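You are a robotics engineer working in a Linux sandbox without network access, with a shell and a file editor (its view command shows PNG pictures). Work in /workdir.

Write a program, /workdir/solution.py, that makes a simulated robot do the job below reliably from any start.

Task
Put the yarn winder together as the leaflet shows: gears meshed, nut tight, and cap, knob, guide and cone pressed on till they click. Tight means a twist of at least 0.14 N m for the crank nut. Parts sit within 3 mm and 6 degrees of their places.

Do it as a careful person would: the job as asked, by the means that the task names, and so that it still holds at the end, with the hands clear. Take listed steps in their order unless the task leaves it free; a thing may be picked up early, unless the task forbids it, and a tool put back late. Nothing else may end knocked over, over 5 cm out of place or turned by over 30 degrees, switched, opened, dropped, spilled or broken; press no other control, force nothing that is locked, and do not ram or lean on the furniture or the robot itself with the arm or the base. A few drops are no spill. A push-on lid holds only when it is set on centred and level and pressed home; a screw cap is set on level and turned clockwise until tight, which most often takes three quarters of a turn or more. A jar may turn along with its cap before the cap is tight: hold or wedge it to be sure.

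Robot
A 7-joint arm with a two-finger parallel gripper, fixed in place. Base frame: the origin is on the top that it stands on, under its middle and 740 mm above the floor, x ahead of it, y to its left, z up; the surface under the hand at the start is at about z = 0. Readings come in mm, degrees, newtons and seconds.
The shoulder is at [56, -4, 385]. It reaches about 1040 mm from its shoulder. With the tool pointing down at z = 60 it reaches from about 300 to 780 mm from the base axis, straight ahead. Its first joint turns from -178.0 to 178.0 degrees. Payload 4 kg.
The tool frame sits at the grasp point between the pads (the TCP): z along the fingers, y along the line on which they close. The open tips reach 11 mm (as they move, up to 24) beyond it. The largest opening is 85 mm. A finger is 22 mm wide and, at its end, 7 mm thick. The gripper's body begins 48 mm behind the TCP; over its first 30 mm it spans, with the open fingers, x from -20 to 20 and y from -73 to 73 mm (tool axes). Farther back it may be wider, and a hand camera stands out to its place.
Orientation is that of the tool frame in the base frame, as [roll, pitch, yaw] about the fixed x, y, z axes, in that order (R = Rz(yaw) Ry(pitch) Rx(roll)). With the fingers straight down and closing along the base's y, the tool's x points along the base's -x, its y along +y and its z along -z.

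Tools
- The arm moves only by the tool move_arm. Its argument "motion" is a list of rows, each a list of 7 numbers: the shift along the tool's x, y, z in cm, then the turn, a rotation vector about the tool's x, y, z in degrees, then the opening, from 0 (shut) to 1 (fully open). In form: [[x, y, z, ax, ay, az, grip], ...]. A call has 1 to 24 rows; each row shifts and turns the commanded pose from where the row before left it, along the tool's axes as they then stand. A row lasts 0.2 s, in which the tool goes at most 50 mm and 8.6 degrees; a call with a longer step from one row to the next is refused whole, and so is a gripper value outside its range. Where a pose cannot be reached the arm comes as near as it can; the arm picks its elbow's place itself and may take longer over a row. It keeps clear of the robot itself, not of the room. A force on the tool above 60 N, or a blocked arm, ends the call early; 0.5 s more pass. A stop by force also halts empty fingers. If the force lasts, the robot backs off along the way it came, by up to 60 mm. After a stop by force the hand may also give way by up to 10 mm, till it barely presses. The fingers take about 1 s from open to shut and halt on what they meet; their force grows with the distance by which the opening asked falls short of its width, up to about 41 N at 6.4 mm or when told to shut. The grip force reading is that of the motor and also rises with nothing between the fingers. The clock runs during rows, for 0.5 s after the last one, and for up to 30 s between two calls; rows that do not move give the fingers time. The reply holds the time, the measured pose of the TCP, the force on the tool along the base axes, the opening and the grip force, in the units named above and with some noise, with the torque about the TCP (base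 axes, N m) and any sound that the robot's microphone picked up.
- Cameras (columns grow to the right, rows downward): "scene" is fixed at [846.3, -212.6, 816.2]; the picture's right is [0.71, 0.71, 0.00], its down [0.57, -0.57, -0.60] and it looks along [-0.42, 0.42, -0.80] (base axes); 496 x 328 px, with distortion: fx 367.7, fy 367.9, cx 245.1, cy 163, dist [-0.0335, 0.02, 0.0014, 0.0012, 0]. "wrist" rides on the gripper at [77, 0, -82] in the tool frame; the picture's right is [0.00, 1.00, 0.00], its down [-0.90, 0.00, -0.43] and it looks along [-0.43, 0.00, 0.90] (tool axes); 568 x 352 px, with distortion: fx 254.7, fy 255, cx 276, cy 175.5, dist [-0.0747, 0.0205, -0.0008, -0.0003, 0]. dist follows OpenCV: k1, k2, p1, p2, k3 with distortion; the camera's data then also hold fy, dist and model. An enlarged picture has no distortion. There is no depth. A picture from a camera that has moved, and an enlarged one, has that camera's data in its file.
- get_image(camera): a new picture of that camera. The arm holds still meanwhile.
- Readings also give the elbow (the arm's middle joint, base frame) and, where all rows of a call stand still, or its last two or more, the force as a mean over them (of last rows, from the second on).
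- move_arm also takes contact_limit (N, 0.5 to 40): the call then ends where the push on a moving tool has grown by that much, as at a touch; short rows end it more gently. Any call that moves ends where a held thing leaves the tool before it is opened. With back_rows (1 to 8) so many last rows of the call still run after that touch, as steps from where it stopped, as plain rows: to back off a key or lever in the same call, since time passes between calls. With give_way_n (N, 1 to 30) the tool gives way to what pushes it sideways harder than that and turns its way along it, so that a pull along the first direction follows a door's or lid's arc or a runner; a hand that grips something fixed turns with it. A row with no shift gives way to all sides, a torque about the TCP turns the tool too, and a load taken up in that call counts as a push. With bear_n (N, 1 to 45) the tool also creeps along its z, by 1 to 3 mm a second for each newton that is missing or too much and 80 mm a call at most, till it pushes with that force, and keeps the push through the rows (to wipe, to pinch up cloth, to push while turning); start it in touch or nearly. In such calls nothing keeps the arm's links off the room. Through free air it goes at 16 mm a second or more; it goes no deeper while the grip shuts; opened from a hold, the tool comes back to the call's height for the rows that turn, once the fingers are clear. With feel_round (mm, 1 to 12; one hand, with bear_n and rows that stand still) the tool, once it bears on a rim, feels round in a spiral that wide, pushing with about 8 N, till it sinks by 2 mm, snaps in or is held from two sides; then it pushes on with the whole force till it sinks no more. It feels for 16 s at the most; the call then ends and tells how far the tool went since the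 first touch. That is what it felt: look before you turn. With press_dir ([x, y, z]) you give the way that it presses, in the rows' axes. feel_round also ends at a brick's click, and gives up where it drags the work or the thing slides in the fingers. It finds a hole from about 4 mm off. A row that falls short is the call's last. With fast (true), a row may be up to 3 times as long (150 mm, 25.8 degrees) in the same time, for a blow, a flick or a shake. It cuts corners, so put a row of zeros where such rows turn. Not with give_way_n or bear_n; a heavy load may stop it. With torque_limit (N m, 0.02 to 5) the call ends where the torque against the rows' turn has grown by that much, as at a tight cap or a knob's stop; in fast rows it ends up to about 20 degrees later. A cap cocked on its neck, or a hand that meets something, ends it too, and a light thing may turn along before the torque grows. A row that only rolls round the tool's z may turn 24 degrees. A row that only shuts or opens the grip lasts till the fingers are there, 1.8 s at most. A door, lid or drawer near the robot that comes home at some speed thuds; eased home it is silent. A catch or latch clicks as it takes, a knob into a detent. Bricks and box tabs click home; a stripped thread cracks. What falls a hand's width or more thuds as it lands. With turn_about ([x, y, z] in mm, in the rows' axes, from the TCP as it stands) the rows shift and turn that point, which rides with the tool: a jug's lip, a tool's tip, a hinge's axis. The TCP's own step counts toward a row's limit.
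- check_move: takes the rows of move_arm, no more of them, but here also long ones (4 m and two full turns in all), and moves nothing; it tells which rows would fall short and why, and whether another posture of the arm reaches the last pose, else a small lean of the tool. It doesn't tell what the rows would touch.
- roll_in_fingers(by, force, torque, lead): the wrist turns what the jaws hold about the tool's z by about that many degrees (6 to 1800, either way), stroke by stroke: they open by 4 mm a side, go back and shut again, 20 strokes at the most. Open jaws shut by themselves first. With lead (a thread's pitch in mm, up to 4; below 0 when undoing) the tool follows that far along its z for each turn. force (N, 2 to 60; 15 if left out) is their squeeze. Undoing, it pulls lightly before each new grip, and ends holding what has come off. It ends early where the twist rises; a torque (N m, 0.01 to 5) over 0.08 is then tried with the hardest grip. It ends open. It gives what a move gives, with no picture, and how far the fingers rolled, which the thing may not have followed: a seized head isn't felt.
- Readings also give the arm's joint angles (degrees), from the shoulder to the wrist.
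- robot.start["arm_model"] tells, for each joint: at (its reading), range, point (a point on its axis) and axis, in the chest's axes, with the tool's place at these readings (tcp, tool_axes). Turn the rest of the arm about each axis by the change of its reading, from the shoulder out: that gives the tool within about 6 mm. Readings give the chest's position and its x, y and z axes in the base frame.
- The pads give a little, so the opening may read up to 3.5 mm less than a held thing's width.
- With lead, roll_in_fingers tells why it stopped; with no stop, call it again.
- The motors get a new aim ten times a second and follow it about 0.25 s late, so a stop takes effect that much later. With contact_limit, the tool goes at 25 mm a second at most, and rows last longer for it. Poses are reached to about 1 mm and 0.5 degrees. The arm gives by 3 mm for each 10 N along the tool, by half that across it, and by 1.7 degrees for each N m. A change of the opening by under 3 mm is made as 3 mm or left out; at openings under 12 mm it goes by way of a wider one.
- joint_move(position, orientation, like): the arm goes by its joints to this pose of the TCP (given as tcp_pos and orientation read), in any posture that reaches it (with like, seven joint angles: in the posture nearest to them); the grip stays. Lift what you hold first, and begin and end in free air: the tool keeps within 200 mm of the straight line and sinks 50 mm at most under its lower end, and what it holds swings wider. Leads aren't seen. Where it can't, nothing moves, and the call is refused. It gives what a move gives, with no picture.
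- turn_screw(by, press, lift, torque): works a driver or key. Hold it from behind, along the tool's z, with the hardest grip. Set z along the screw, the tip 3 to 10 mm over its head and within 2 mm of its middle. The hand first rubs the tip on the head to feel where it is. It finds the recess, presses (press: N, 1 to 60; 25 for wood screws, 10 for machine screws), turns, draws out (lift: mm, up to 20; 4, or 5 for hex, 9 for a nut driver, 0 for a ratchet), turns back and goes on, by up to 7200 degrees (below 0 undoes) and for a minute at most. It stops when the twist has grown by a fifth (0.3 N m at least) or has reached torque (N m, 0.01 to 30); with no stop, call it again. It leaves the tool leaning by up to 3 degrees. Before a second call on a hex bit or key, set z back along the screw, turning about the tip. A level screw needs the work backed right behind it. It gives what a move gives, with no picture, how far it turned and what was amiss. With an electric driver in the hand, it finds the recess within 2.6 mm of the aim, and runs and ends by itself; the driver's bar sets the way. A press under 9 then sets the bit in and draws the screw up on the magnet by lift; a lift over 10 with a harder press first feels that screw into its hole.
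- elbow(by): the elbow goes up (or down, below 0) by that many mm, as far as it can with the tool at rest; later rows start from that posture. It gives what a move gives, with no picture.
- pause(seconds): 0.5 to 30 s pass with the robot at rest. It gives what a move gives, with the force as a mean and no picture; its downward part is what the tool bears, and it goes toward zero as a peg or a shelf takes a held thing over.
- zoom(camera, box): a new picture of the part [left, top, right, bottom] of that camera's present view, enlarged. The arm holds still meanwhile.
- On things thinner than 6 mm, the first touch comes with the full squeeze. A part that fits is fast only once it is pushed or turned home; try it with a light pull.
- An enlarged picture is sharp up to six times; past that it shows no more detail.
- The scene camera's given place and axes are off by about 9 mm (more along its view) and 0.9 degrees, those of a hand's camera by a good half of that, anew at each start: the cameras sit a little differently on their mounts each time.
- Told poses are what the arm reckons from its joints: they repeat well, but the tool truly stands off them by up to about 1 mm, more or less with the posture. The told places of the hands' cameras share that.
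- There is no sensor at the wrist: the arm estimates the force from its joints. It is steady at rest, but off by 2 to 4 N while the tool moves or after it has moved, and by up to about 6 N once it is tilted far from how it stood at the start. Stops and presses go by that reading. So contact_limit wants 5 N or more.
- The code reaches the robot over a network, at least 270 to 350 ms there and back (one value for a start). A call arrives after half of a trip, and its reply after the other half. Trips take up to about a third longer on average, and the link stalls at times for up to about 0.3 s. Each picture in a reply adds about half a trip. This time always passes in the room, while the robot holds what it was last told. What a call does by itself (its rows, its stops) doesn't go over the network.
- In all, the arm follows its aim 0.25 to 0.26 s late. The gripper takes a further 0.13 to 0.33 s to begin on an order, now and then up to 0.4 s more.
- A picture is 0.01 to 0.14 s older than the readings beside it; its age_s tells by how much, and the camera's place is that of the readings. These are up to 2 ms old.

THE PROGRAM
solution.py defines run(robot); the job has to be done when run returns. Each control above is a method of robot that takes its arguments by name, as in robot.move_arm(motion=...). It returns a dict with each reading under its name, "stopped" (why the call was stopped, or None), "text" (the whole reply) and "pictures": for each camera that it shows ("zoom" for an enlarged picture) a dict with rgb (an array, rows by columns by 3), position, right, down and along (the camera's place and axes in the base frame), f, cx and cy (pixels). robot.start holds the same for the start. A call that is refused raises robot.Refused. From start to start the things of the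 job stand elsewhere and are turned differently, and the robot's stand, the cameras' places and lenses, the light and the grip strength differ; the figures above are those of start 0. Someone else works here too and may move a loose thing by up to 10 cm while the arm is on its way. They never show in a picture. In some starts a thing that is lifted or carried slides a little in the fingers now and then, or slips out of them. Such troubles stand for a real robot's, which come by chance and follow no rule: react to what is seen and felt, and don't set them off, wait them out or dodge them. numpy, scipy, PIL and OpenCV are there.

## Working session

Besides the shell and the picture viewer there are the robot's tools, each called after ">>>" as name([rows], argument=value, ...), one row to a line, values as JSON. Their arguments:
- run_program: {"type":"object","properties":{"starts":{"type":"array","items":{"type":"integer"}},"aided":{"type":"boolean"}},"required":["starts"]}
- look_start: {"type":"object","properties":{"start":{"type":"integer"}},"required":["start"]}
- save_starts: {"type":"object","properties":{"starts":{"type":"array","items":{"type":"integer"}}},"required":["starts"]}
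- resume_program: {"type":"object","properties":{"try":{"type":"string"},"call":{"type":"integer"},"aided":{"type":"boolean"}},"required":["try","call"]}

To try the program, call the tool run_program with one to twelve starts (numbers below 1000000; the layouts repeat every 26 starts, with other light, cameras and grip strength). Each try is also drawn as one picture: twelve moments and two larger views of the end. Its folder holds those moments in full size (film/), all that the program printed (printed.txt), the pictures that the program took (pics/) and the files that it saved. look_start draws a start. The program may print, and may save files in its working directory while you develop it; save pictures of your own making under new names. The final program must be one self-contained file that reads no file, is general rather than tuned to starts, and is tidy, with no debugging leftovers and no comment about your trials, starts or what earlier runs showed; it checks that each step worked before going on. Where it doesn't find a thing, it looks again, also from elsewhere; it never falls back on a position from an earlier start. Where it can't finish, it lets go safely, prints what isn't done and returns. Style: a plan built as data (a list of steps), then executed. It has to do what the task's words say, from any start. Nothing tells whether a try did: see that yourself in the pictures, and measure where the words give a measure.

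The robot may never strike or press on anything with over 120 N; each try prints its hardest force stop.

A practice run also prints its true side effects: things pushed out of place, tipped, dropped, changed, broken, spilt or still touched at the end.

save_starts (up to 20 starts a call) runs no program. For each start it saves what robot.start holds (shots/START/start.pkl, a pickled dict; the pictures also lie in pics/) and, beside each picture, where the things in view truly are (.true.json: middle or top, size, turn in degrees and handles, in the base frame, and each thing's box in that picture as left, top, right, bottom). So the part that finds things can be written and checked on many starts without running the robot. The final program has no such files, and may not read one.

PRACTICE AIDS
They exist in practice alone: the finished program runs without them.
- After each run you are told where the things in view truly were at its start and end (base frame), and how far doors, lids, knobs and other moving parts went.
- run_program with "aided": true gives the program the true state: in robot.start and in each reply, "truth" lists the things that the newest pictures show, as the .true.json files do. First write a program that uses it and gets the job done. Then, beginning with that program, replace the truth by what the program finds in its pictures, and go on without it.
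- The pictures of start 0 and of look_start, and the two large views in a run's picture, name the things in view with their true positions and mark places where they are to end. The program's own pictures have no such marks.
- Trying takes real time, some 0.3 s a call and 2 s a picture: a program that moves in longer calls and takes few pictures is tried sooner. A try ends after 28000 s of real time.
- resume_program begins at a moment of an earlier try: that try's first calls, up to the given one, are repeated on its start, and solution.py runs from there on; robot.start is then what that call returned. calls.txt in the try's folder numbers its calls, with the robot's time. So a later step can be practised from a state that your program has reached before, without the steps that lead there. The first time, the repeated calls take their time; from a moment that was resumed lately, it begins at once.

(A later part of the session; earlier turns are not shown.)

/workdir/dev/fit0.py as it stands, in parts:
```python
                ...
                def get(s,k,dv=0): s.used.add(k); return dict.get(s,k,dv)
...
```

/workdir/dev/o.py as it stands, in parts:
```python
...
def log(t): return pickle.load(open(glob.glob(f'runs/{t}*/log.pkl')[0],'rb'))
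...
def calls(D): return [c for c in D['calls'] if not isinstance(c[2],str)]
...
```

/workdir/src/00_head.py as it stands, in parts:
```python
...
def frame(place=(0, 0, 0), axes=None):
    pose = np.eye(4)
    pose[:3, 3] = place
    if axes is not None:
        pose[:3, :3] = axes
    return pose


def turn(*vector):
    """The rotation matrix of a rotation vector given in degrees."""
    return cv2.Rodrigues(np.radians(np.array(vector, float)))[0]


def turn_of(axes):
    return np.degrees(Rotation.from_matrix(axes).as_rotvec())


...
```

View /workdir/out/a.png

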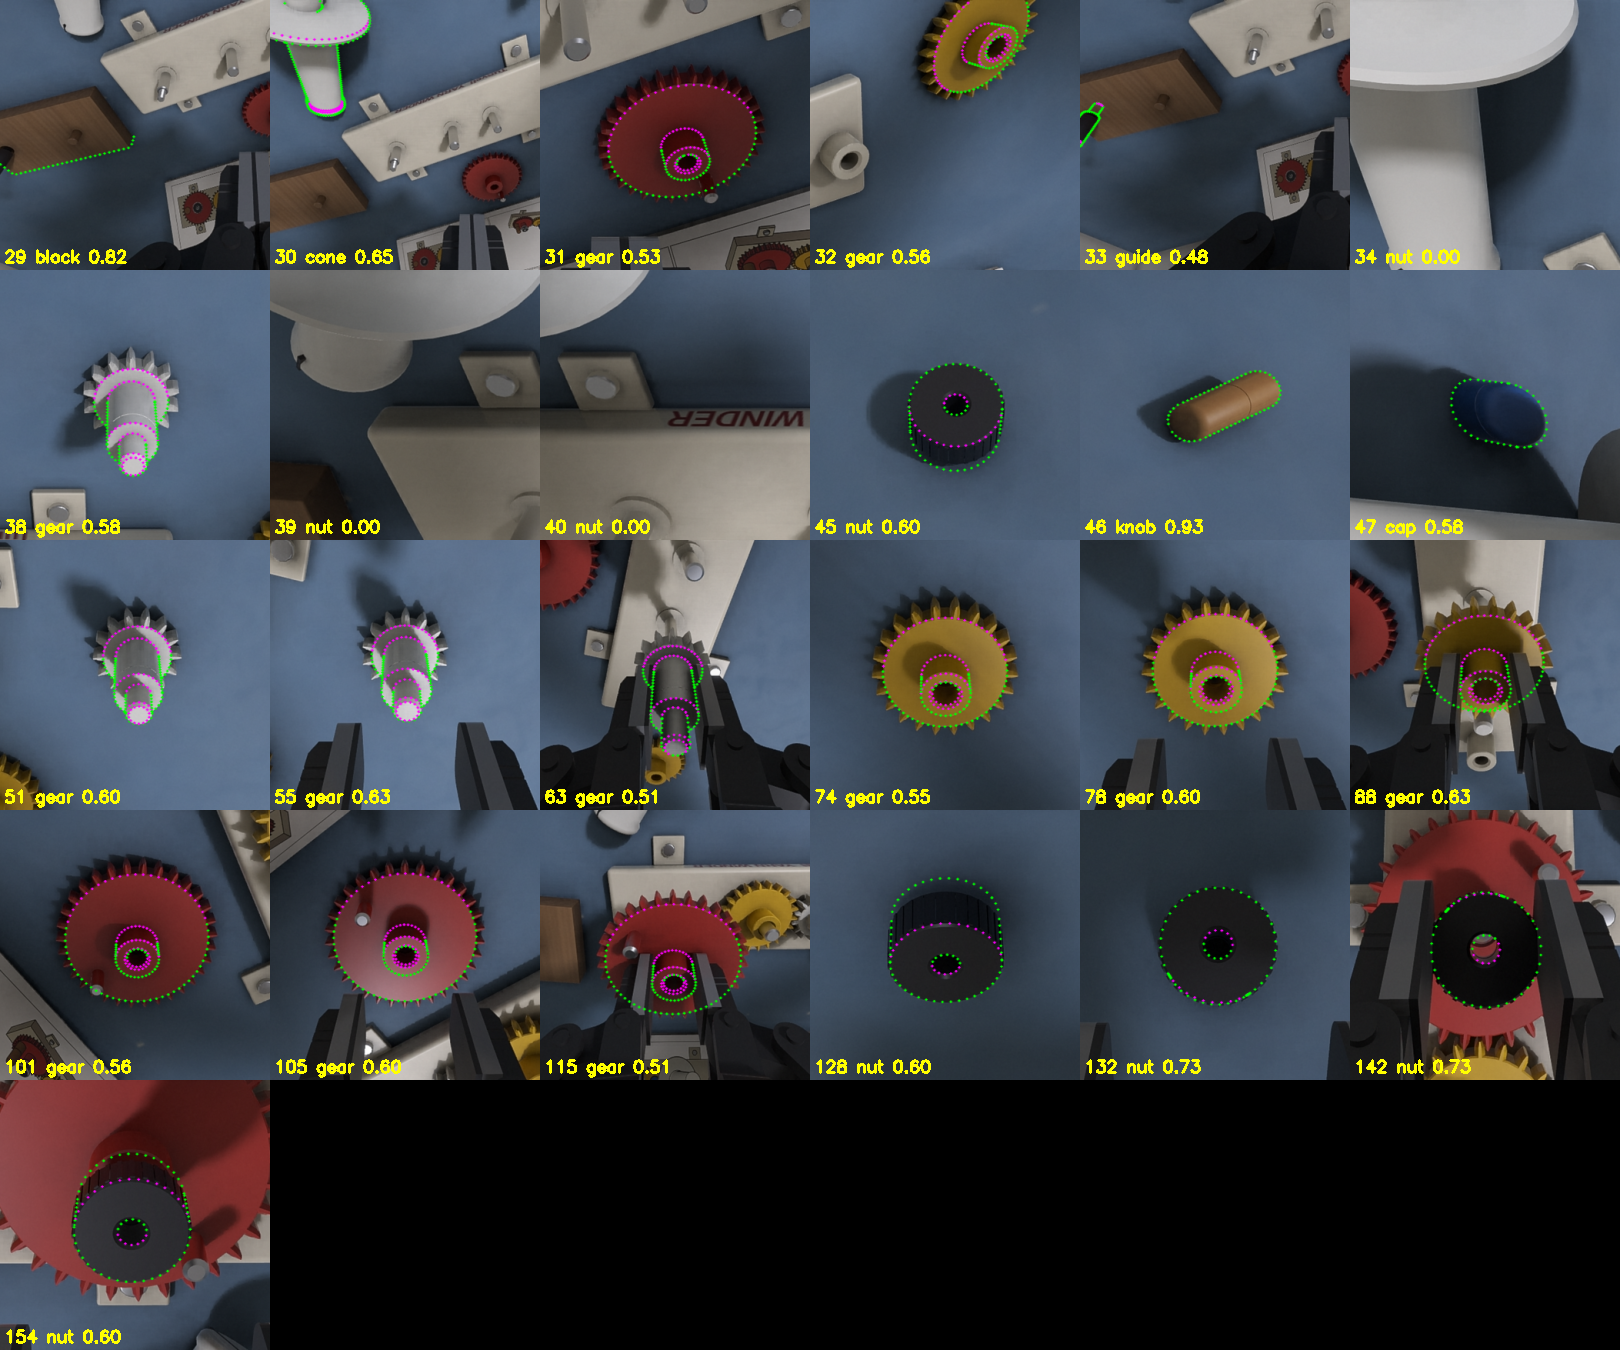

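```bash
cd /workdir && cat > /tmp/a.py <<'EOF'
exec(open('dev/o.py').read())
D=log('018'); aim=None; E=[]
def P(r): return frame(r['tcp_pos'], Rotation.from_euler('xyz', r['orientation'], degrees=True).as_matrix())
for i,(c,k,r) in enumerate(calls(D)[:158]):
    if c=='joint_move': aim=frame(k['position'],Rotation.from_euler('xyz',k['orientation'],degrees=True).as_matrix())
    elif c=='move_arm' and aim is not None:
        for row in k['motion']: aim=aim@frame(np.array(row[:3])*10,turn(*row[3:6]))
        if r['stopped'] or 'bear_n' in k: aim=None; continue
    else: continue
    e=P(r)[:3,3]-aim[:3,3]; w=turn_of(P(r)[:3,:3]@aim[:3,:3].T); E.append((c[0],np.r_[e,w],len(k.get('motion',[])),'contact_limit' in k))
    if i>52: print(i+1,c[:5],len(k.get('motion',[])),'feel' if 'contact_limit' in k else '',e,w)
for c in 'jm': A=np.array([e[1] for e in E if e[0]==c]); print(c,A.mean(0),A.std(0))
A=np.array([e[1] for e in E]); print([np.corrcoef(A[1:,i],A[:-1,i])[0,1].round(2) for i in range(6)])
EOF
OMP_NUM_THREADS=1 python3 /tmp/a.py | tail -62
```

```text
72 joint 0  [-0.33  0.22  0.2 ] [ 0.29 -0.3  -0.08]
73 move_ 3  [-0.06 -0.17 -0.01] [-0.1   0.   -0.07]
76 joint 0  [ 0.03 -0.53  0.06] [ 0.11  0.13 -0.01]
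77 move_ 3  [0.08 0.37 0.22] [-0.02 -0.19 -0.01]
79 move_ 2  [-0.39 -0.54  0.24] [-0.2   0.03 -0.02]
80 move_ 9 feel [ 0.37 -0.27  0.25] [ 0.02 -0.04  0.08]
81 move_ 2  [-0.05 -0.06  0.46] [ 0.24 -0.11  0.18]
82 move_ 2  [ 0.74 -0.05  0.67] [-0.05 -0.28  0.27]
83 move_ 1  [ 0.44 -0.05  0.67] [-0.05 -0.28 -0.23]
84 move_ 3  [0.22 0.07 0.67] [-0.05 -0.28 -0.23]
85 move_ 5  [ 0.02 -0.16  0.67] [-0.05 -0.28 -0.23]
86 joint 0  [ 0.06  0.11 -0.39] [ 0.09 -0.29  0.15]
87 move_ 4  [-0.74 -0.02 -0.63] [-0.12 -0.01  0.31]
89 move_ 2  [ 0.14 -0.03 -0.12] [ 0.07 -0.11 -0.04]
90 move_ 2  [ 0.12 -0.42  0.49] [0.17 0.29 0.01]
91 move_ 2  [-0.4   0.1   0.01] [-0.14 -0.01  0.07]
99 joint 0  [-0.31  0.59 -0.34] [0.  0.  0.2]
100 move_ 3  [-0.12 -0.12  0.52] [ 0.   0.  -0.1]
103 joint 0  [ 0.18 -0.46  0.24] [ 0.18  0.13 -0.02]
104 move_ 3  [ 0.2  -0.06  0.39] [-0.2   0.14 -0.04]
106 move_ 2  [ 0.25  0.54 -0.23] [-0.21  0.03 -0.07]
107 move_ 8 feel [-0.13 -0.04  0.06] [-0.21 -0.08 -0.09]
108 move_ 2  [-0.58 -0.48  0.64] [-0.22 -0.19 -0.11]
109 move_ 2  [-0.23  0.38  0.32] [-0.22 -0.3  -0.13]
110 move_ 1  [-0.43  0.28  0.32] [-0.38  0.17 -0.13]
111 move_ 3  [-0.26  0.14  0.62] [-0.3   0.12 -0.13]
112 move_ 4  [-0.46  0.17  0.32] [-0.19 -0.08 -0.13]
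113 joint 0  [0.19 0.08 0.11] [-0.04 -0.    0.27]
114 move_ 3  [ 0.17 -0.14 -0.58] [0.22 0.1  0.04]
116 move_ 2  [-0.17  0.09 -0.32] [ 0.2   0.05 -0.19]
117 move_ 2  [-0.6   0.26 -0.36] [0.17 0.11 0.08]
118 move_ 2  [-0.62  0.34 -0.3 ] [ 0.15  0.06 -0.15]
126 joint 0  [ 0.21 -0.11 -0.1 ] [-0.02 -0.13 -0.05]
127 move_ 3  [ 0.32 -0.22 -0.31] [-0.12 -0.3  -0.15]
130 joint 0  [-0.08  0.08 -0.16] [ 0.04  0.26 -0.14]
131 move_ 3  [-0.26  0.16 -0.53] [0.19 0.14 0.12]
133 move_ 2  [-0.45  0.2  -0.61] [-0.14 -0.17 -0.08]
134 move_ 9 feel [-0.54 -0.08 -0.12] [-0.04 -0.26 -0.31]
135 move_ 2  [-0.33 -0.16  0.02] [-0.06  0.14 -0.15]
136 move_ 1  [-0.43 -0.16 -0.08] [-0.06  0.14 -0.15]
137 move_ 3  [-0.48 -0.13  0.12] [-0.06  0.14 -0.15]
138 move_ 7  [-0.67 -0.   -0.28] [-0.06  0.14 -0.15]
139 joint 0  [ 0.12 -0.16 -0.15] [-0.01  0.13 -0.04]
140 move_ 13  [-0.4  -0.17  0.11] [ 0.07 -0.15  0.07]
141 move_ 5  [-0.08 -0.31 -0.3 ] [0.06 0.06 0.21]
143 move_ 2  [0.04 0.28 0.02] [ 0.    0.2  -0.15]
144 move_ 2  [ 0.27 -0.54  0.25] [ 0.03 -0.16 -0.04]
145 move_ 2  [0.21 0.35 0.37] [-0.03 -0.03  0.1 ]
146 move_ 6 feel [0.85 0.42 2.1 ] [0.08 0.01 0.26]
147 move_ 3  [1.54 0.45 1.14] [0.16 0.01 0.22]
148 move_ 1  [0.34 0.15 0.14] [0.16 0.01 0.22]
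149 move_ 7  [-0.32 -0.72 -0.23] [0.16 0.01 0.22]
151 joint 0  [0.03 0.32 0.11] [ 0.05  0.1  -0.07]
152 joint 0  [ 0.11 -0.42  0.02] [ 0.08 -0.26  0.03]
153 move_ 3  [ 0.24 -0.56  0.04] [-0.2  -0.1   0.06]
155 move_ 2  [-0.06 -0.28 -0.17] [-0.08  0.22  0.08]
156 move_ 8 feel [ 0.18  0.35 -0.27] [0.14 0.14 0.11]
157 move_ 2  [ 0.07 -0.16 -0.07] [-0.14 -0.14  0.04]
158 move_ 2  [-0.24  0.33 -0.18] [-0.02  0.18  0.06]
j [-0.07  0.01 -0.1   0.04 -0.03 -0.01] [0.27 0.33 0.26 0.11 0.16 0.14]
m [-0.1  -0.03  0.11 -0.03 -0.03 -0.  ] [0.41 0.3  0.45 0.15 0.16 0.15]
[np.float64(0.39), np.float64(-0.09), np.float64(0.39), np.float64(0.29), np.float64(0.09), np.float64(0.27)]
```

```bash
cd /workdir && wc -l src/*.py && cat src/00_head.py src/10_shapes.py src/20_arm.py
```

```text
  100 src/00_head.py
  242 src/10_shapes.py
  112 src/20_arm.py
  266 src/30_vision.py
  359 src/40_world.py
  210 src/50_plan.py
  174 src/60_hand.py
  270 src/70_job.py
 1733 total
"""Puts the yarn winder together as its leaflet shows.

The hand camera surveys the table and is calibrated on the winder's base. Each part is then found
by its colour, measured by fitting its outline, taken with a grasp that is planned clear of
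everything else, and fitted by feel. Lengths are in mm, angles in degrees and forces in N; a pose
is a 4 x 4 matrix in the robot's base frame.
"""
import contextlib
import functools
import itertools
import math
from dataclasses import dataclass, field, replace

import cv2
import numpy as np
from scipy import fft, ndimage, optimize
from scipy.spatial.transform import Rotation

UP = np.array([0.0, 0.0, 1.0])


class Setback(Exception):
    """Something did not go as planned; the step may be tried again."""


# ------------------------------------------------------------------------------------- geometry

def frame(place=(0, 0, 0), axes=None):
    pose = np.eye(4)
    pose[:3, 3] = place
    if axes is not None:
        pose[:3, :3] = axes
    return pose


def turn(*vector):
    """The rotation matrix of a rotation vector given in degrees."""
    return cv2.Rodrigues(np.radians(np.array(vector, float)))[0]


def turn_of(axes):
    return np.degrees(Rotation.from_matrix(axes).as_rotvec())


def spun(pose, angle):
    """The pose turned about its own z."""
    return pose @ frame(axes=turn(0, 0, angle))


def shifted(pose, shift):
    return frame(pose[:3, 3] + shift, pose[:3, :3])


def inverse(pose):
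    return frame(-pose[:3, 3] @ pose[:3, :3], pose[:3, :3].T)


def carry(pose, points):
    return np.asarray(points, float) @ pose[:3, :3].T + pose[:3, 3]


def unit(vectors):
    return vectors / (np.linalg.norm(vectors, axis=-1, keepdims=True) + 1e-12)


def length(vector):
    return float(np.linalg.norm(vector))


def angle_between(a, b):
    return math.degrees(math.acos(np.clip(unit(a) @ unit(b), -1, 1)))


def heading(vector):
    return math.degrees(math.atan2(vector[1], vector[0]))


def wrapped(angle):
    return (angle + 180) % 360 - 180


def pointing(yaw, tilt):
    """Axes whose z leans by `tilt` from the vertical towards the heading `yaw`."""
    return turn(0, 0, yaw) @ turn(0, tilt, 0)


def circle(count):
    angles = np.arange(count) * 2 * np.pi / count
    return np.c_[np.cos(angles), np.sin(angles), np.zeros(count)]


def line(start, end, step=45.0, swing=8.0):
    """Poses from `start` (left out) straight to `end`, at most `step` mm and `swing` deg apart."""
    shift = end[:3, 3] - start[:3, 3]
    twist = turn_of(start[:3, :3].T @ end[:3, :3])
    count = max(1, math.ceil(max(length(shift) / step, length(twist) / swing)))
    return [frame(start[:3, 3] + shift * t, start[:3, :3] @ turn(*twist * t))
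            for t in np.arange(1, count + 1) / count]


# --------------------------------------------------------------------------------------- shapes

class Solid:
    """A box, or a cylinder about its z: what clearances and lines of sight are reckoned with."""

    def __init__(self, pose, half, is_round=False):
        self.pose, self.half, self.is_round = pose, np.array(half, float), is_round
        self.back = inverse(pose)
        rim = circle(16) if is_round else np.array([[1, 1, 0], [-1, 1, 0], [-1, -1, 0], [1, -1, 0]])
        self.corners = carry(pose, np.vstack([rim - UP, rim + UP]) * self.half)

    def moved(self, pose):
        return Solid(pose @ self.pose, self.half, self.is_round)

    def distance(self, points):
        local = np.abs(carry(self.back, points))
        if self.is_round:
            over = np.stack([np.hypot(local[..., 0], local[..., 1]) - self.half[0],
                             local[..., 2] - self.half[2]], -1)
        else:
            over = local - self.half
        return np.linalg.norm(np.maximum(over, 0), axis=-1) + np.minimum(over.max(-1), 0)

    def hides(self, points, eye):
        """Whether the solid stands between each point and the eye."""
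        origin = carry(self.back, eye)
        rays = carry(self.back, points) - origin + 1e-9
        ends = np.stack([(-self.half - origin) / rays, (self.half - origin) / rays])
        enter, leave = ends.min(0).max(-1), ends.max(0).min(-1)
        if self.is_round:
            a, b = (rays[:, :2] ** 2).sum(1), rays[:, :2] @ origin[:2]
            root = np.sqrt(np.maximum(b * b - a * (origin[:2] @ origin[:2] - self.half[0] ** 2), 0))
            enter, leave = np.maximum(enter, (-b - root) / a), np.minimum(leave, (root - b) / a)
        return np.maximum(enter, 0) < np.minimum(leave, 1 - 1.5 / np.linalg.norm(rays, axis=1))

    def surface(self, step):
        spans = [np.linspace(-h, h, math.ceil(2 * h / step) + 1) for h in self.half]
        if self.is_round:
            radius, top = self.half[0], self.half[2]
            rings = [(radius, z) for z in spans[2]]
            rings += [(r, z) for r in np.arange(radius - step, 0, -step) for z in (-top, top)]
            local = np.vstack([circle(math.ceil(6.3 * r / step) + 2) * r + UP * z for r, z in rings])
        else:
            local = np.stack(np.meshgrid(*spans), -1).reshape(-1, 3)
            local = local[(np.abs(local) > self.half - 1e-6).any(1)]
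        return carry(self.pose, local)


def box(xs, ys, zs, pose=frame()):
    spans = np.array([xs, ys, zs], float)
    return Solid(pose @ frame(spans.mean(1)), np.abs(spans[:, 1] - spans[:, 0]) / 2)


def drum(radius, low, high, pose=frame()):
    return Solid(pose @ frame(UP * (low + high) / 2), (radius, radius, (high - low) / 2), True)


class Lathe:
    """A turned form. Its profile lists (radius, height): outwards, up the side, and inwards."""

    def __init__(self, profile, pose=frame(), lowest_edge=-1.0):
        self.profile, self.pose, self.back = np.array(profile, float), pose, inverse(pose)
        self.steps = np.diff(self.profile, axis=0)
        normals = unit(self.steps[:, ::-1] * (1, -1))
        points, tangents, sides, marks = [], [], [], []
        for i, (radius, z) in enumerate(self.profile[1:-1]):
            if z >= lowest_edge:
                rim = circle(int(np.clip(3.2 * radius, 14, 64)))
                points.append(rim * radius + UP * z)
                tangents.append(np.cross(UP, rim))
                sides.append(np.stack([rim * n[0] + UP * n[1] for n in normals[i:i + 2]], 1))
                marks.append(np.full(len(rim), normals[i] @ normals[i + 1] < 0.8))
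        self.rims = [np.concatenate(part) for part in (points, tangents, sides, marks)]
        self.walls = np.array([(*(start + step * t), step[0] / step[1])
                               for start, step in zip(self.profile, self.steps)
                               if step[1] > 1.4 and start[1] >= lowest_edge
                               for t in (np.arange(0.5, step[1] / 2.2) * 2.2 / step[1])]).reshape(-1, 3)

    def edges(self, eye):
        """Points, tangents and outward normals (zero at a crease) of the edges that face the eye."""
        eye = carry(self.back, eye)
        points, tangents, outward = facing_edges(*self.rims, eye)
        radius, z, slope = self.walls.T
        cosine = (radius + slope * (eye[2] - z)) / (math.hypot(eye[0], eye[1]) + 1e-9)
        seen = np.abs(cosine) < 1
        for side in (-1, 1):
            angle = math.atan2(eye[1], eye[0]) + side * np.arccos(cosine[seen])
            out = np.c_[np.cos(angle), np.sin(angle), 0 * angle]
            points = np.vstack([points, out * radius[seen, None] + UP * z[seen, None]])
            tangents = np.vstack([tangents, out * slope[seen, None] + UP])
            outward = np.vstack([outward, out])
        axes = self.pose[:3, :3].T
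        return carry(self.pose, points), tangents @ axes, outward @ axes

    def contains(self, points):
        local = carry(self.back, points)
        radius, z = np.hypot(local[..., 0], local[..., 1]), local[..., 2]
        inside = np.zeros(z.shape, bool)
        for (r0, z0), (dr, dz) in zip(self.profile, self.steps):
            if dz:
                inside ^= ((z0 > z) != (z0 + dz > z)) & (radius + 0.15 * np.sign(dz) < r0 + (z - z0) * dr / dz)
        return inside


class Slab:
    """A box whose straight edges are fitted, apart from those that lie on the table."""

    def __init__(self, solid, step=6.0):
        self.solid = solid
        rows = []
        for along, a, b in ((0, 1, 2), (1, 0, 2), (2, 0, 1)):
            for side_a, side_b in itertools.product((-1, 1), (1,) if along < 2 else (-1, 1)):
                normals = np.eye(3)[[a, b]] * [[side_a], [side_b]]
                for t in np.arange(step / 2 - solid.half[along], solid.half[along] - 2, step):
                    rows.append((normals.sum(0) * solid.half + np.eye(3)[along] * t, np.eye(3)[along], normals))
        points, tangents, sides = map(np.array, zip(*rows))
        axes = solid.pose[:3, :3].T
        self.rims = carry(solid.pose, points), tangents @ axes, sides @ axes, np.zeros(len(rows), bool)

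    def edges(self, eye):
        return facing_edges(*self.rims, eye)

    def contains(self, points):
        return self.solid.distance(points) < -0.2


def facing_edges(points, tangents, sides, creased, eye):
    facing = np.einsum('nsk,nk->ns', sides, eye - points) > 0
    outline = facing[:, 0] != facing[:, 1]
    seen = outline | (facing[:, 0] & creased)
    return points[seen], tangents[seen], (unit(sides.sum(1)) * outline[:, None])[seen]


class Shape:
    """A rigid thing: exact `forms` for fitting its edges, and `solids` for its bulk."""

    def __init__(self, forms, solids, step=3.0):
        self.forms, self.solids = forms, solids
        self.bulk = sorted((solid for solid in solids if solid.half[:2].min() > 4.8), key=lambda solid: -solid.half.prod())
        self.cloud = np.vstack([solid.surface(step) for solid in solids])
        self.middle = (self.cloud.min(0) + self.cloud.max(0)) / 2
        self.radius = np.linalg.norm(self.cloud - self.middle, axis=1).max()

    def edges(self, eye):
        """The edges that the shape does not hide itself: points, tangents, outward normals."""
        points, tangents, outward = map(np.vstack, zip(*(form.edges(eye) for form in self.forms)))
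        reach = np.cumsum(np.linspace(0.8, 3.0, 40))
        rays = points[:, None] + unit(eye - points)[:, None] * reach[reach < 2 * self.radius, None]
        seen = ~np.any([form.contains(rays).any(1) for form in self.forms], axis=0)
        return points[seen], tangents[seen], outward[seen]


def rounded_top(radius, top, rounding):
    return [(radius - rounding * (1 - math.cos(a)), top - rounding * (1 - math.sin(a)))
            for a in np.radians([0, 30, 60, 90])] + [(0, top)]


def bore_mouth(radius, depth):
    return [(0, depth), (radius, depth), (radius, 1.1), (radius + 1.1, 0)]


def pin(radius, low, top):
    return [(radius, low), (radius, top - 1.1), (radius - 1.1, top), (0, top)]


def wheel(root, hub, *extras):
    profile = [(5.15, 0), (root, 0), (root, 10), (hub, 10), (hub, 24), (6.2, 24), (5.15, 22.9), (5.15, 0)]
    return Shape([Lathe(profile, lowest_edge=8)], [drum(root + 4.6, 0, 10), drum(hub, 10, 24), *extras])


def at_x(x):
    return frame((x, 0, 0))


# The base's frame lies on the table under the idler's axle; its x points to the crank's axle.
SOCKET, SPINDLE, AXLE, CRANK = at_x(-120.4), at_x(-45.4), at_x(0), at_x(67.8)
WASHER = [(0, 16), (10, 16), (10, 18)]
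PLATE = box((-136, 115.5), (-36.2, 36.2), (0, 15.6))
TABS = [box((x - 12, x + 12), (side * 36, side * 59.5), (0, 3)) for x in (-84.5, 70) for side in (-1, 1)]
BASE_SHAPE = Shape(
    [Lathe(WASHER + pin(4, 18, 50), SPINDLE), Lathe(WASHER + pin(5, 18, 52.5), AXLE),
     Lathe(WASHER + [(5, 18), (5, 42)] + pin(2.95, 42, 56), CRANK),
     Lathe([(0, 16), (10.9, 16), (10.9, 36), (6.2, 36), (4.7, 34.5), (4.7, 18), (0, 18)], SOCKET), Slab(PLATE)],
    [PLATE, *TABS, drum(4, 16, 50, SPINDLE), drum(5, 16, 52.5, AXLE), drum(5, 16, 42, CRANK),
     drum(3, 42, 56, CRANK), drum(11, 16, 36, SOCKET)], step=4)

LANDMARKS = np.vstack([PLATE.corners[4:], [(-120.4, 0, 36), (-45.4, 0, 50), (0, 0, 52.5), (67.8, 0, 56)]])

BLOCK_BODY = box((-75, 75), (-40, 40), (0, 20))
BLOCK_HOLES = [frame((x, 0, 4)) for x in (-49.5, 49.5)]
BLOCK_SHAPE = Shape([Slab(BLOCK_BODY)], [BLOCK_BODY, drum(5, 20, 33, at_x(-35)), drum(5, 20, 33, at_x(35))], step=4)

# The leaflet's frame lies under the middle of its lower edge; it leans back towards +y.
LEAFLET_SHAPE = Shape([], [box((-212, 212), (0, 297), (-3, 0), frame(axes=turn(63.5, 0, 0))),
                           box((-212, 212), (0, 195), (0, 3)), box((-212, 212), (135, 195), (0, 265))], step=6)

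CRANK_PIN = frame((28, 0, 10))
BARREL = frame((0, 0, 24), turn(0, 22, 0))
EYELET = np.array([(8.8 * math.sin(a), 0.9 * a, 119.9 - 8.8 * math.cos(a)) for a in np.linspace(0, 8, 40)])

SMALL_GEAR_SHAPE = Shape(
    [Lathe([(0, 0), (14.9, 0), (14.9, 10), (9.5, 10), (9.5, 40)] + pin(5, 40, 54), lowest_edge=8)],
    [drum(19.5, 0, 10), drum(9.5, 10, 40), drum(5, 40, 54)])
IDLER_SHAPE = wheel(24.9, 9.5)
CRANK_GEAR_SHAPE = wheel(37.2, 10.8, drum(3.5, 0, 16, CRANK_PIN))
PIN_SHAPE = Shape([Lathe([(0, 0)] + pin(3.35, 0, 16))], [drum(3.4, 0, 16)])
NUT_SHAPE = Shape([Lathe([(3.2, 0), (12.8, 0), (12.8, 14.5), (3.2, 14.5), (3.2, 0)])], [drum(13, 0, 15)])
CAP_SHAPE = Shape([Lathe(bore_mouth(5, 10) + [(9, 0)] + rounded_top(9, 15, 2.8))], [drum(9, 0, 15)])
KNOB_SHAPE = Shape([Lathe(bore_mouth(3.7, 15) + [(8.45, 0)] + rounded_top(8.45, 40, 3.8))], [drum(8.5, 0, 40)])
GUIDE_SHAPE = Shape(
    [Lathe([(0, 0), (3.4, 0), (4.5, 1.1), (4.5, 16), (8, 16), (8, 49), (3.5, 55), (1.7, 55), (1.7, 109), (0, 109)])],
    [drum(4.5, 0, 16), drum(8, 16, 53), drum(1.8, 53, 109), box((-11, 11), (-1, 8), (109, 131))])
CONE_SHAPE = Shape(
    [Lathe([(0, 0), (41.8, 0), (41.8, 4.1), (17.8, 4.1), (14.6, 83), (16, 84), (16, 88), (14, 90), (0, 90)], BARREL),
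     Lathe(bore_mouth(5.2, 13) + [(10.45, 0), (10.45, 28), (0, 28)])],
    [drum(42, 0, 4, BARREL), drum(17.3, 4, 44, BARREL), drum(15.8, 44, 90, BARREL), drum(10.5, 0, 24)])

STAND = Shape([], [box((-110, 130), (-170, 190), (0, 102)), drum(55, 0, 440, at_x(60)),
                   drum(30, 0, 900, frame((-70, 160, 0)))], step=6)


def fingertip(gap):
    """How far the fingertips reach beyond the TCP at this opening."""
    return 11 + 0.95 * (math.sqrt(57.1 ** 2 - (gap / 2 - 5) ** 2) - 43)


def fingers(gap):
    """The fingers at this opening, in the tool's frame; the first four solids are their tips."""
    half, tip = gap / 2, fingertip(gap)
    link = frame((0, half + 25, tip - 51), turn(-140 - 1.1 * half, 0, 0))
    finger = [box((-11, 11), (half, half + 7.5), (tip - 38, tip)),
              box((-11, 11), (half, half + 12.5), (tip - 42, tip - 6)),
              box((-19, 19), (half + 2, half + 16), (-70, tip - 39)),
              box((-14, 14), (half + 2, half + 30), (tip - 60, tip - 42)),
              box((-14, 14), (-8, 8), (-6, 55), link)]
    both = [solid.moved(spun(frame(), angle)) for solid in finger for angle in (0, 180)]
    return both + [box((-20, 20), (-62, 62), (-95, -60))]


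WRIST = [drum(40, -110, -64), drum(47, -345, -100), box((-68, -35), (-22, 22), (-135, -75)),
         box((-17, 17), (-25, 25), (-38, 2), frame((77, 0, -82), turn(0, -25.5, 0))),
         box((30, 80), (-15, 15), (-135, -98)), box((30, 85), (-50, 50), (-195, -135))]


# ------------------------------------------------------------------------------------------ arm

SHOULDER = np.array([60.0, 0.0, 384.8])
UPPER_ARM, FOREARM, HAND = 420.7, 314.3, 309.5
JOINT_RANGES = np.array([(-120, 120), (0, 115), (-90, 90), (14, 143), (-175, 175), (-113, 113), (-170, 170)])
DOWN = np.diag([1.0, -1.0, -1.0])
WIDEST = 85.0
GIVE = np.array([0.15, 0.15, 0.3])


def joints_for(poses):
    """Joint angles that put the tool at each pose with the elbow up and the third joint at zero."""
    poses = np.reshape(poses, (-1, 4, 4))
    wrist = poses[:, :3, 3] - HAND * poses[:, :3, 2] - SHOULDER
    bend = np.arccos(np.clip(((wrist ** 2).sum(1) - UPPER_ARM ** 2 - FOREARM ** 2)
                             / (2 * UPPER_ARM * FOREARM), -1, 1))
    swing = np.arctan2(wrist[:, 1], wrist[:, 0])
    lean = (np.arctan2(np.hypot(wrist[:, 0], wrist[:, 1]), wrist[:, 2])
            - np.arctan2(FOREARM * np.sin(bend), UPPER_ARM + FOREARM * np.cos(bend)))
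    forearm = Rotation.from_euler('ZY', np.c_[swing, lean + bend])
    along = forearm.apply(poses[:, :3, 2], inverse=True)
    roll = np.arctan(-along[:, 1] / (along[:, 0] + 1e-9)) * (np.abs(along[:, 1]) > 0.02)
    pitch = np.arctan2(along[:, 0] * np.cos(roll) - along[:, 1] * np.sin(roll), along[:, 2])
    across = (forearm * Rotation.from_euler('ZY', np.c_[-roll, pitch])).apply(poses[:, :3, 0], inverse=True)
    return np.degrees(np.c_[swing, lean, 0 * lean, bend, roll, pitch, np.arctan2(across[:, 1], -across[:, 0])])


def poses_at(joints):
    """The tool's pose for each row of joint angles."""
    swing, lean, twist, bend, roll, pitch, spin = np.radians(np.reshape(joints, (-1, 7))).T
    upper = Rotation.from_euler('ZYZ', np.c_[swing, lean, -twist])
    forearm = upper * Rotation.from_euler('YZ', np.c_[bend, -roll])
    poses = np.tile(np.eye(4), (len(swing), 1, 1))
    poses[:, :3, :3] = (forearm * Rotation.from_euler('YZ', np.c_[pitch, np.pi - spin])).as_matrix()
    poses[:, :3, 3] = SHOULDER + upper.apply(UP * UPPER_ARM) + forearm.apply(UP * FOREARM) + HAND * poses[:, :3, 2]
    return poses


def leeway(joints):
    """For each row of joint angles, how far it stays from the limits; below 0 is out of reach."""
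    return np.minimum(joints - JOINT_RANGES[:, 0], JOINT_RANGES[:, 1] - joints).min(-1)


class Arm:
    """The robot's controls in terms of poses, with the newest readings."""

    def __init__(self, robot):
        self.robot = robot
        self.clicks = 0
        self.note(robot.start)
        self.opening = min(self.gap, WIDEST)

    def note(self, reply):
        self.pose = frame(reply['tcp_pos'], Rotation.from_euler('xyz', reply['orientation'], degrees=True).as_matrix())
        self.gap, self.joints = reply['finger_gap'], np.array(reply['joint angles'])
        self.force, self.text = np.array(reply['force']), reply['text']
        self.clicks += sum(row.startswith('heard') and ('snap' in row or 'click' in row)
                           for row in self.text.splitlines())

    def call(self, control, **arguments):
        try:
            reply = getattr(self.robot, control)(**arguments)
        except self.robot.Refused as refusal:
            raise Setback(f'{control} was refused: {refusal}') from None
        if 'tcp_pos' in reply:
            self.note(reply)
        return reply

    def follow(self, poses, rest=1, **options):
        """Moves through the poses and rests for some rows. Tells whether something stopped it."""
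        rows = []
        for before, after in zip([self.pose, *poses], poses):
            step = inverse(before) @ after
            rows.append([*step[:3, 3] / 10, *turn_of(step[:3, :3])])
        rows = [[*map(float, row), self.opening / WIDEST] for row in rows + [[0] * 6] * rest]
        for part in np.array_split(rows, math.ceil(len(rows) / 24)):
            if self.call('move_arm', motion=part.tolist(), **options)['stopped']:
                return True
        return False

    def go(self, *poses):
        """Goes straight to each of the poses in turn. Tells whether something stopped it."""
        return self.follow([between for a, b in zip([self.pose, *poses], poses) for between in line(a, b, 30.0)])

    def settle(self, pose):
        """Takes out the error that is left after a move through free air."""
        for _ in range(2):
            if length(pose[:3, 3] - self.pose[:3, 3]) > 0.4:
                self.go(pose)

    def feel(self, pose, force, step=2.5):
        """Goes slowly towards the pose. Tells whether it ended at a touch."""
        return self.follow(line(self.pose, pose, step, 3.0), rest=0, contact_limit=force)

    def bear(self, force, idle):
        """Shifts the aim so that the hand presses straight down with the force; `idle` is the reading in free air."""
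        axes = self.pose[:3, :3]
        shift = axes @ (GIVE * ((self.force - idle - UP * force) @ axes))
        self.follow(line(self.pose, shifted(self.pose, shift), 1.5), rest=2)

    def jaws(self, opening):
        self.opening = float(min(opening, WIDEST))
        self.follow([])

    def swing(self, joints):
        """Goes by the joints into this posture. Tells whether something stopped it."""
        pose = poses_at(joints)[0]
        angles = Rotation.from_matrix(pose[:3, :3]).as_euler('xyz', degrees=True)
        return bool(self.call('joint_move', position=pose[:3, 3].tolist(), orientation=angles.tolist(),
                              like=joints.tolist())['stopped'])
```

```bash
cd /workdir && cat src/60_hand.py
```

```text
# ----------------------------------------------------------------------------------------- hand

HOVER = 16.0
NEAR = 230.0


class Hand:
    """Moves about the room, looks at things, and takes and leaves parts."""

    def __init__(self, robot):
        self.arm = Arm(robot)
        self.camera = Camera(self.arm)
        self.world = World(self.camera)
        self.load = None
        self.rays = {}

    @property
    def load_pose(self):
        return self.arm.pose @ inverse(self.load.hold)

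    def swing(self, joints):
        """Goes by the joints, in pieces that keep the tool near a straight line."""
        start = self.arm.joints
        count = math.ceil(np.abs(joints - start)[:6].max() / 50)
        for share in np.arange(1, count + 1) / count:
            between = start + (joints - start) * share
            try:
                stopped = self.arm.swing(between)
            except Setback:
                stopped = self.arm.go(*poses_at(sweep(self.arm.joints, between, 6)))
            self.check_way(stopped)

    def check_way(self, stopped):
        if self.load and self.arm.gap < self.load.width / 2:
            part, self.load = self.load.part, None
            self.world.lose(part, self.arm.pose)
            raise Setback(f'the {part.name} slipped out of the fingers')
        if stopped:
            raise Setback('the hand met something on its way')

    def travel(self, goal, opening=0.0):
        """Goes to the pose by a way that is clear for the hand and its load."""
        arm, room, cloud = self.arm, self.world.room(), np.vstack(hand_clouds(45))
        if self.load:
            cloud = np.vstack([cloud, carry(inverse(self.load.hold), self.load.part.shape.cloud)])
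        before, after = route(arm.pose, arm.joints, goal, cloud, room)
        if before:
            self.check_way(arm.go(*before))
        self.swing(joints_for(after[0])[0])
        arm.opening = opening
        self.check_way(arm.go(*after[1:]))

    def look_at(self, point, distance, wish, *subjects):
        self.travel(viewpoint(point, distance, wish, self.camera, self.arm.joints, self.world.room(),
                              self.world.solids(*subjects, *self.world.doubted)))

    def look_anew(self, thing, point, distance):
        """Looks at the point from a slant and a side that suit the thing and have not just been used for it."""
        used = self.rays.setdefault(thing, [])
        face = self.world.poses[thing][:3, :3] @ thing.face if thing in self.world.poses else np.zeros(3)

        def wish(backs, joints):
            slant = np.degrees(np.arccos(np.clip(backs[:, 2], -1, 1)))
            return 0.6 * np.abs(slant - 30) - 40 * backs @ face + sum(35 * (backs @ ray > 0.85) for ray in used[-3:])

        self.look_at(point, distance, wish, thing)
        used.append(unit((self.arm.pose @ self.camera.place)[:3, 3] - point))

    def seek(self, thing):
        """Looks from one place after another until the thing is found."""
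        for point in self.world.leads(thing):
            if thing not in self.world.doubted:
                break
            with contextlib.suppress(Setback):
                self.look_anew(thing, point, 340)
                self.world.glance()
        if thing in self.world.doubted:
            raise Setback(f'the {thing.name} is nowhere to be seen')

    def inspect(self, thing):
        """Measures where the thing lies, from close by."""
        for _ in range(3):
            self.seek(thing)
            middle = self.world.middle(thing)
            self.look_anew(thing, middle, NEAR)
            self.world.doubted.add(thing)
            self.world.examine(thing, middle)
            self.world.glance()
            if thing not in self.world.doubted and length(self.world.middle(thing) - middle) < 40:
                return
        raise Setback(f'the {thing.name} cannot be made out')

    def approach(self, part, width, hold):
        """Brings the open fingers about the part, following it if it lies a little otherwise."""
        arm, world = self.arm, self.world
        self.travel(world.poses[part] @ hold @ frame(-UP * STANDOFF), width + PLAY)
        find = world.measure(part, world.poses[part], (2, 2, 0.5, 1.5, 1.5, 3))
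        if find.score < part.sure / 2 or length(carry(find.pose, part.shape.middle) - world.middle(part)) > 3.5:
            raise Setback(f'the {part.name} is not where it was seen')
        world.poses[part] = find.pose
        grasp = find.pose @ hold
        if arm.go(grasp @ frame(-UP * 40)) or arm.feel(grasp, 9, 5):
            self.withdraw()
            raise Setback(f'the fingers met something beside the {part.name}')
        arm.settle(grasp)

    def take(self, plan):
        arm, part = self.arm, plan.part
        self.approach(part, plan.width, plan.hold)
        arm.jaws(0)
        if not plan.width - 5 < arm.gap < plan.width + 4:
            arm.jaws(plan.width + PLAY)
            self.withdraw()
            raise Setback(f'the fingers did not close on the {part.name}')
        pose = self.world.poses.pop(part)
        self.load = replace(plan, hold=inverse(pose) @ arm.pose)
        self.check_way(arm.follow(line(arm.pose, shifted(arm.pose, UP * 24), 8), rest=0))

    def hover(self, target, height):
        """Brings the load to this height over the target, and sees how it lies in the fingers by now."""
        arm, above = self.arm, shifted(target, UP * height)
        self.travel(above @ self.load.hold)
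        for _ in range(3):
            find = self.world.measure(self.load.part, self.load_pose, (3, 0.5, 3, 0.5, 6, 0.5), arm.pose[:3, :3])
            if find.score < self.load.part.sure / 2:
                raise Setback(f'the {self.load.part.name} lies askew in the fingers')
            slide = length(find.pose[:3, 3] - self.load_pose[:3, 3])
            self.load.hold = inverse(find.pose) @ arm.pose
            if slide < 3:
                return
            self.check_way(arm.go(above @ self.load.hold))

    def let_go(self, idle):
        """Eases off, opens the fingers and draws them back."""
        self.arm.bear(1, idle)
        load, self.world.poses[self.load.part], self.load = self.load, self.load_pose, None
        self.arm.jaws(load.width + PLAY)
        self.withdraw()

    def withdraw(self):
        arm = self.arm
        arm.follow(line(arm.pose, arm.pose @ frame(-UP * STANDOFF), 11))

    def put_down(self, target):
        self.hover(target, HOVER)
        idle = self.arm.force
        self.arm.feel(shifted(target, -UP * 8) @ self.load.hold, 6)
        self.check_way(False)
        part = self.load.part
        self.let_go(idle)
        self.world.fallen.add(part)

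    def park_load(self):
        """Leaves the load on free table."""
        load, room = self.load, self.world.room()
        plan = transfer(load.part, self.load_pose, Holds(load.width, load.hold[None], np.zeros(1)),
                        *parking(load.part, self.arm.pose[:3, 3], room), room)
        if plan is None:
            raise Setback(f'there is no room for the {load.part.name}')
        self.put_down(plan.target)

    def set_aside(self, part):
        """Moves the part to where it is out of the way and easy to take. Tells whether it can be done."""
        pose, room = self.world.poses[part], self.world.room(part)
        places = parking(part, self.world.middle(part), room)
        kinds = [side_holds(part, 72), side_holds(part, 180)] + ([end_holds(part)] if part.grip.ends else [])
        plans = [transfer(part, pose, picks(part, pose, holds, room, self.arm.joints, 60), *places, room) for holds in kinds]
        plan = min(filter(None, plans), key=lambda plan: plan.cost, default=None)
        if plan:
            self.take(plan)
            self.put_down(plan.target)
        return plan is not None
```

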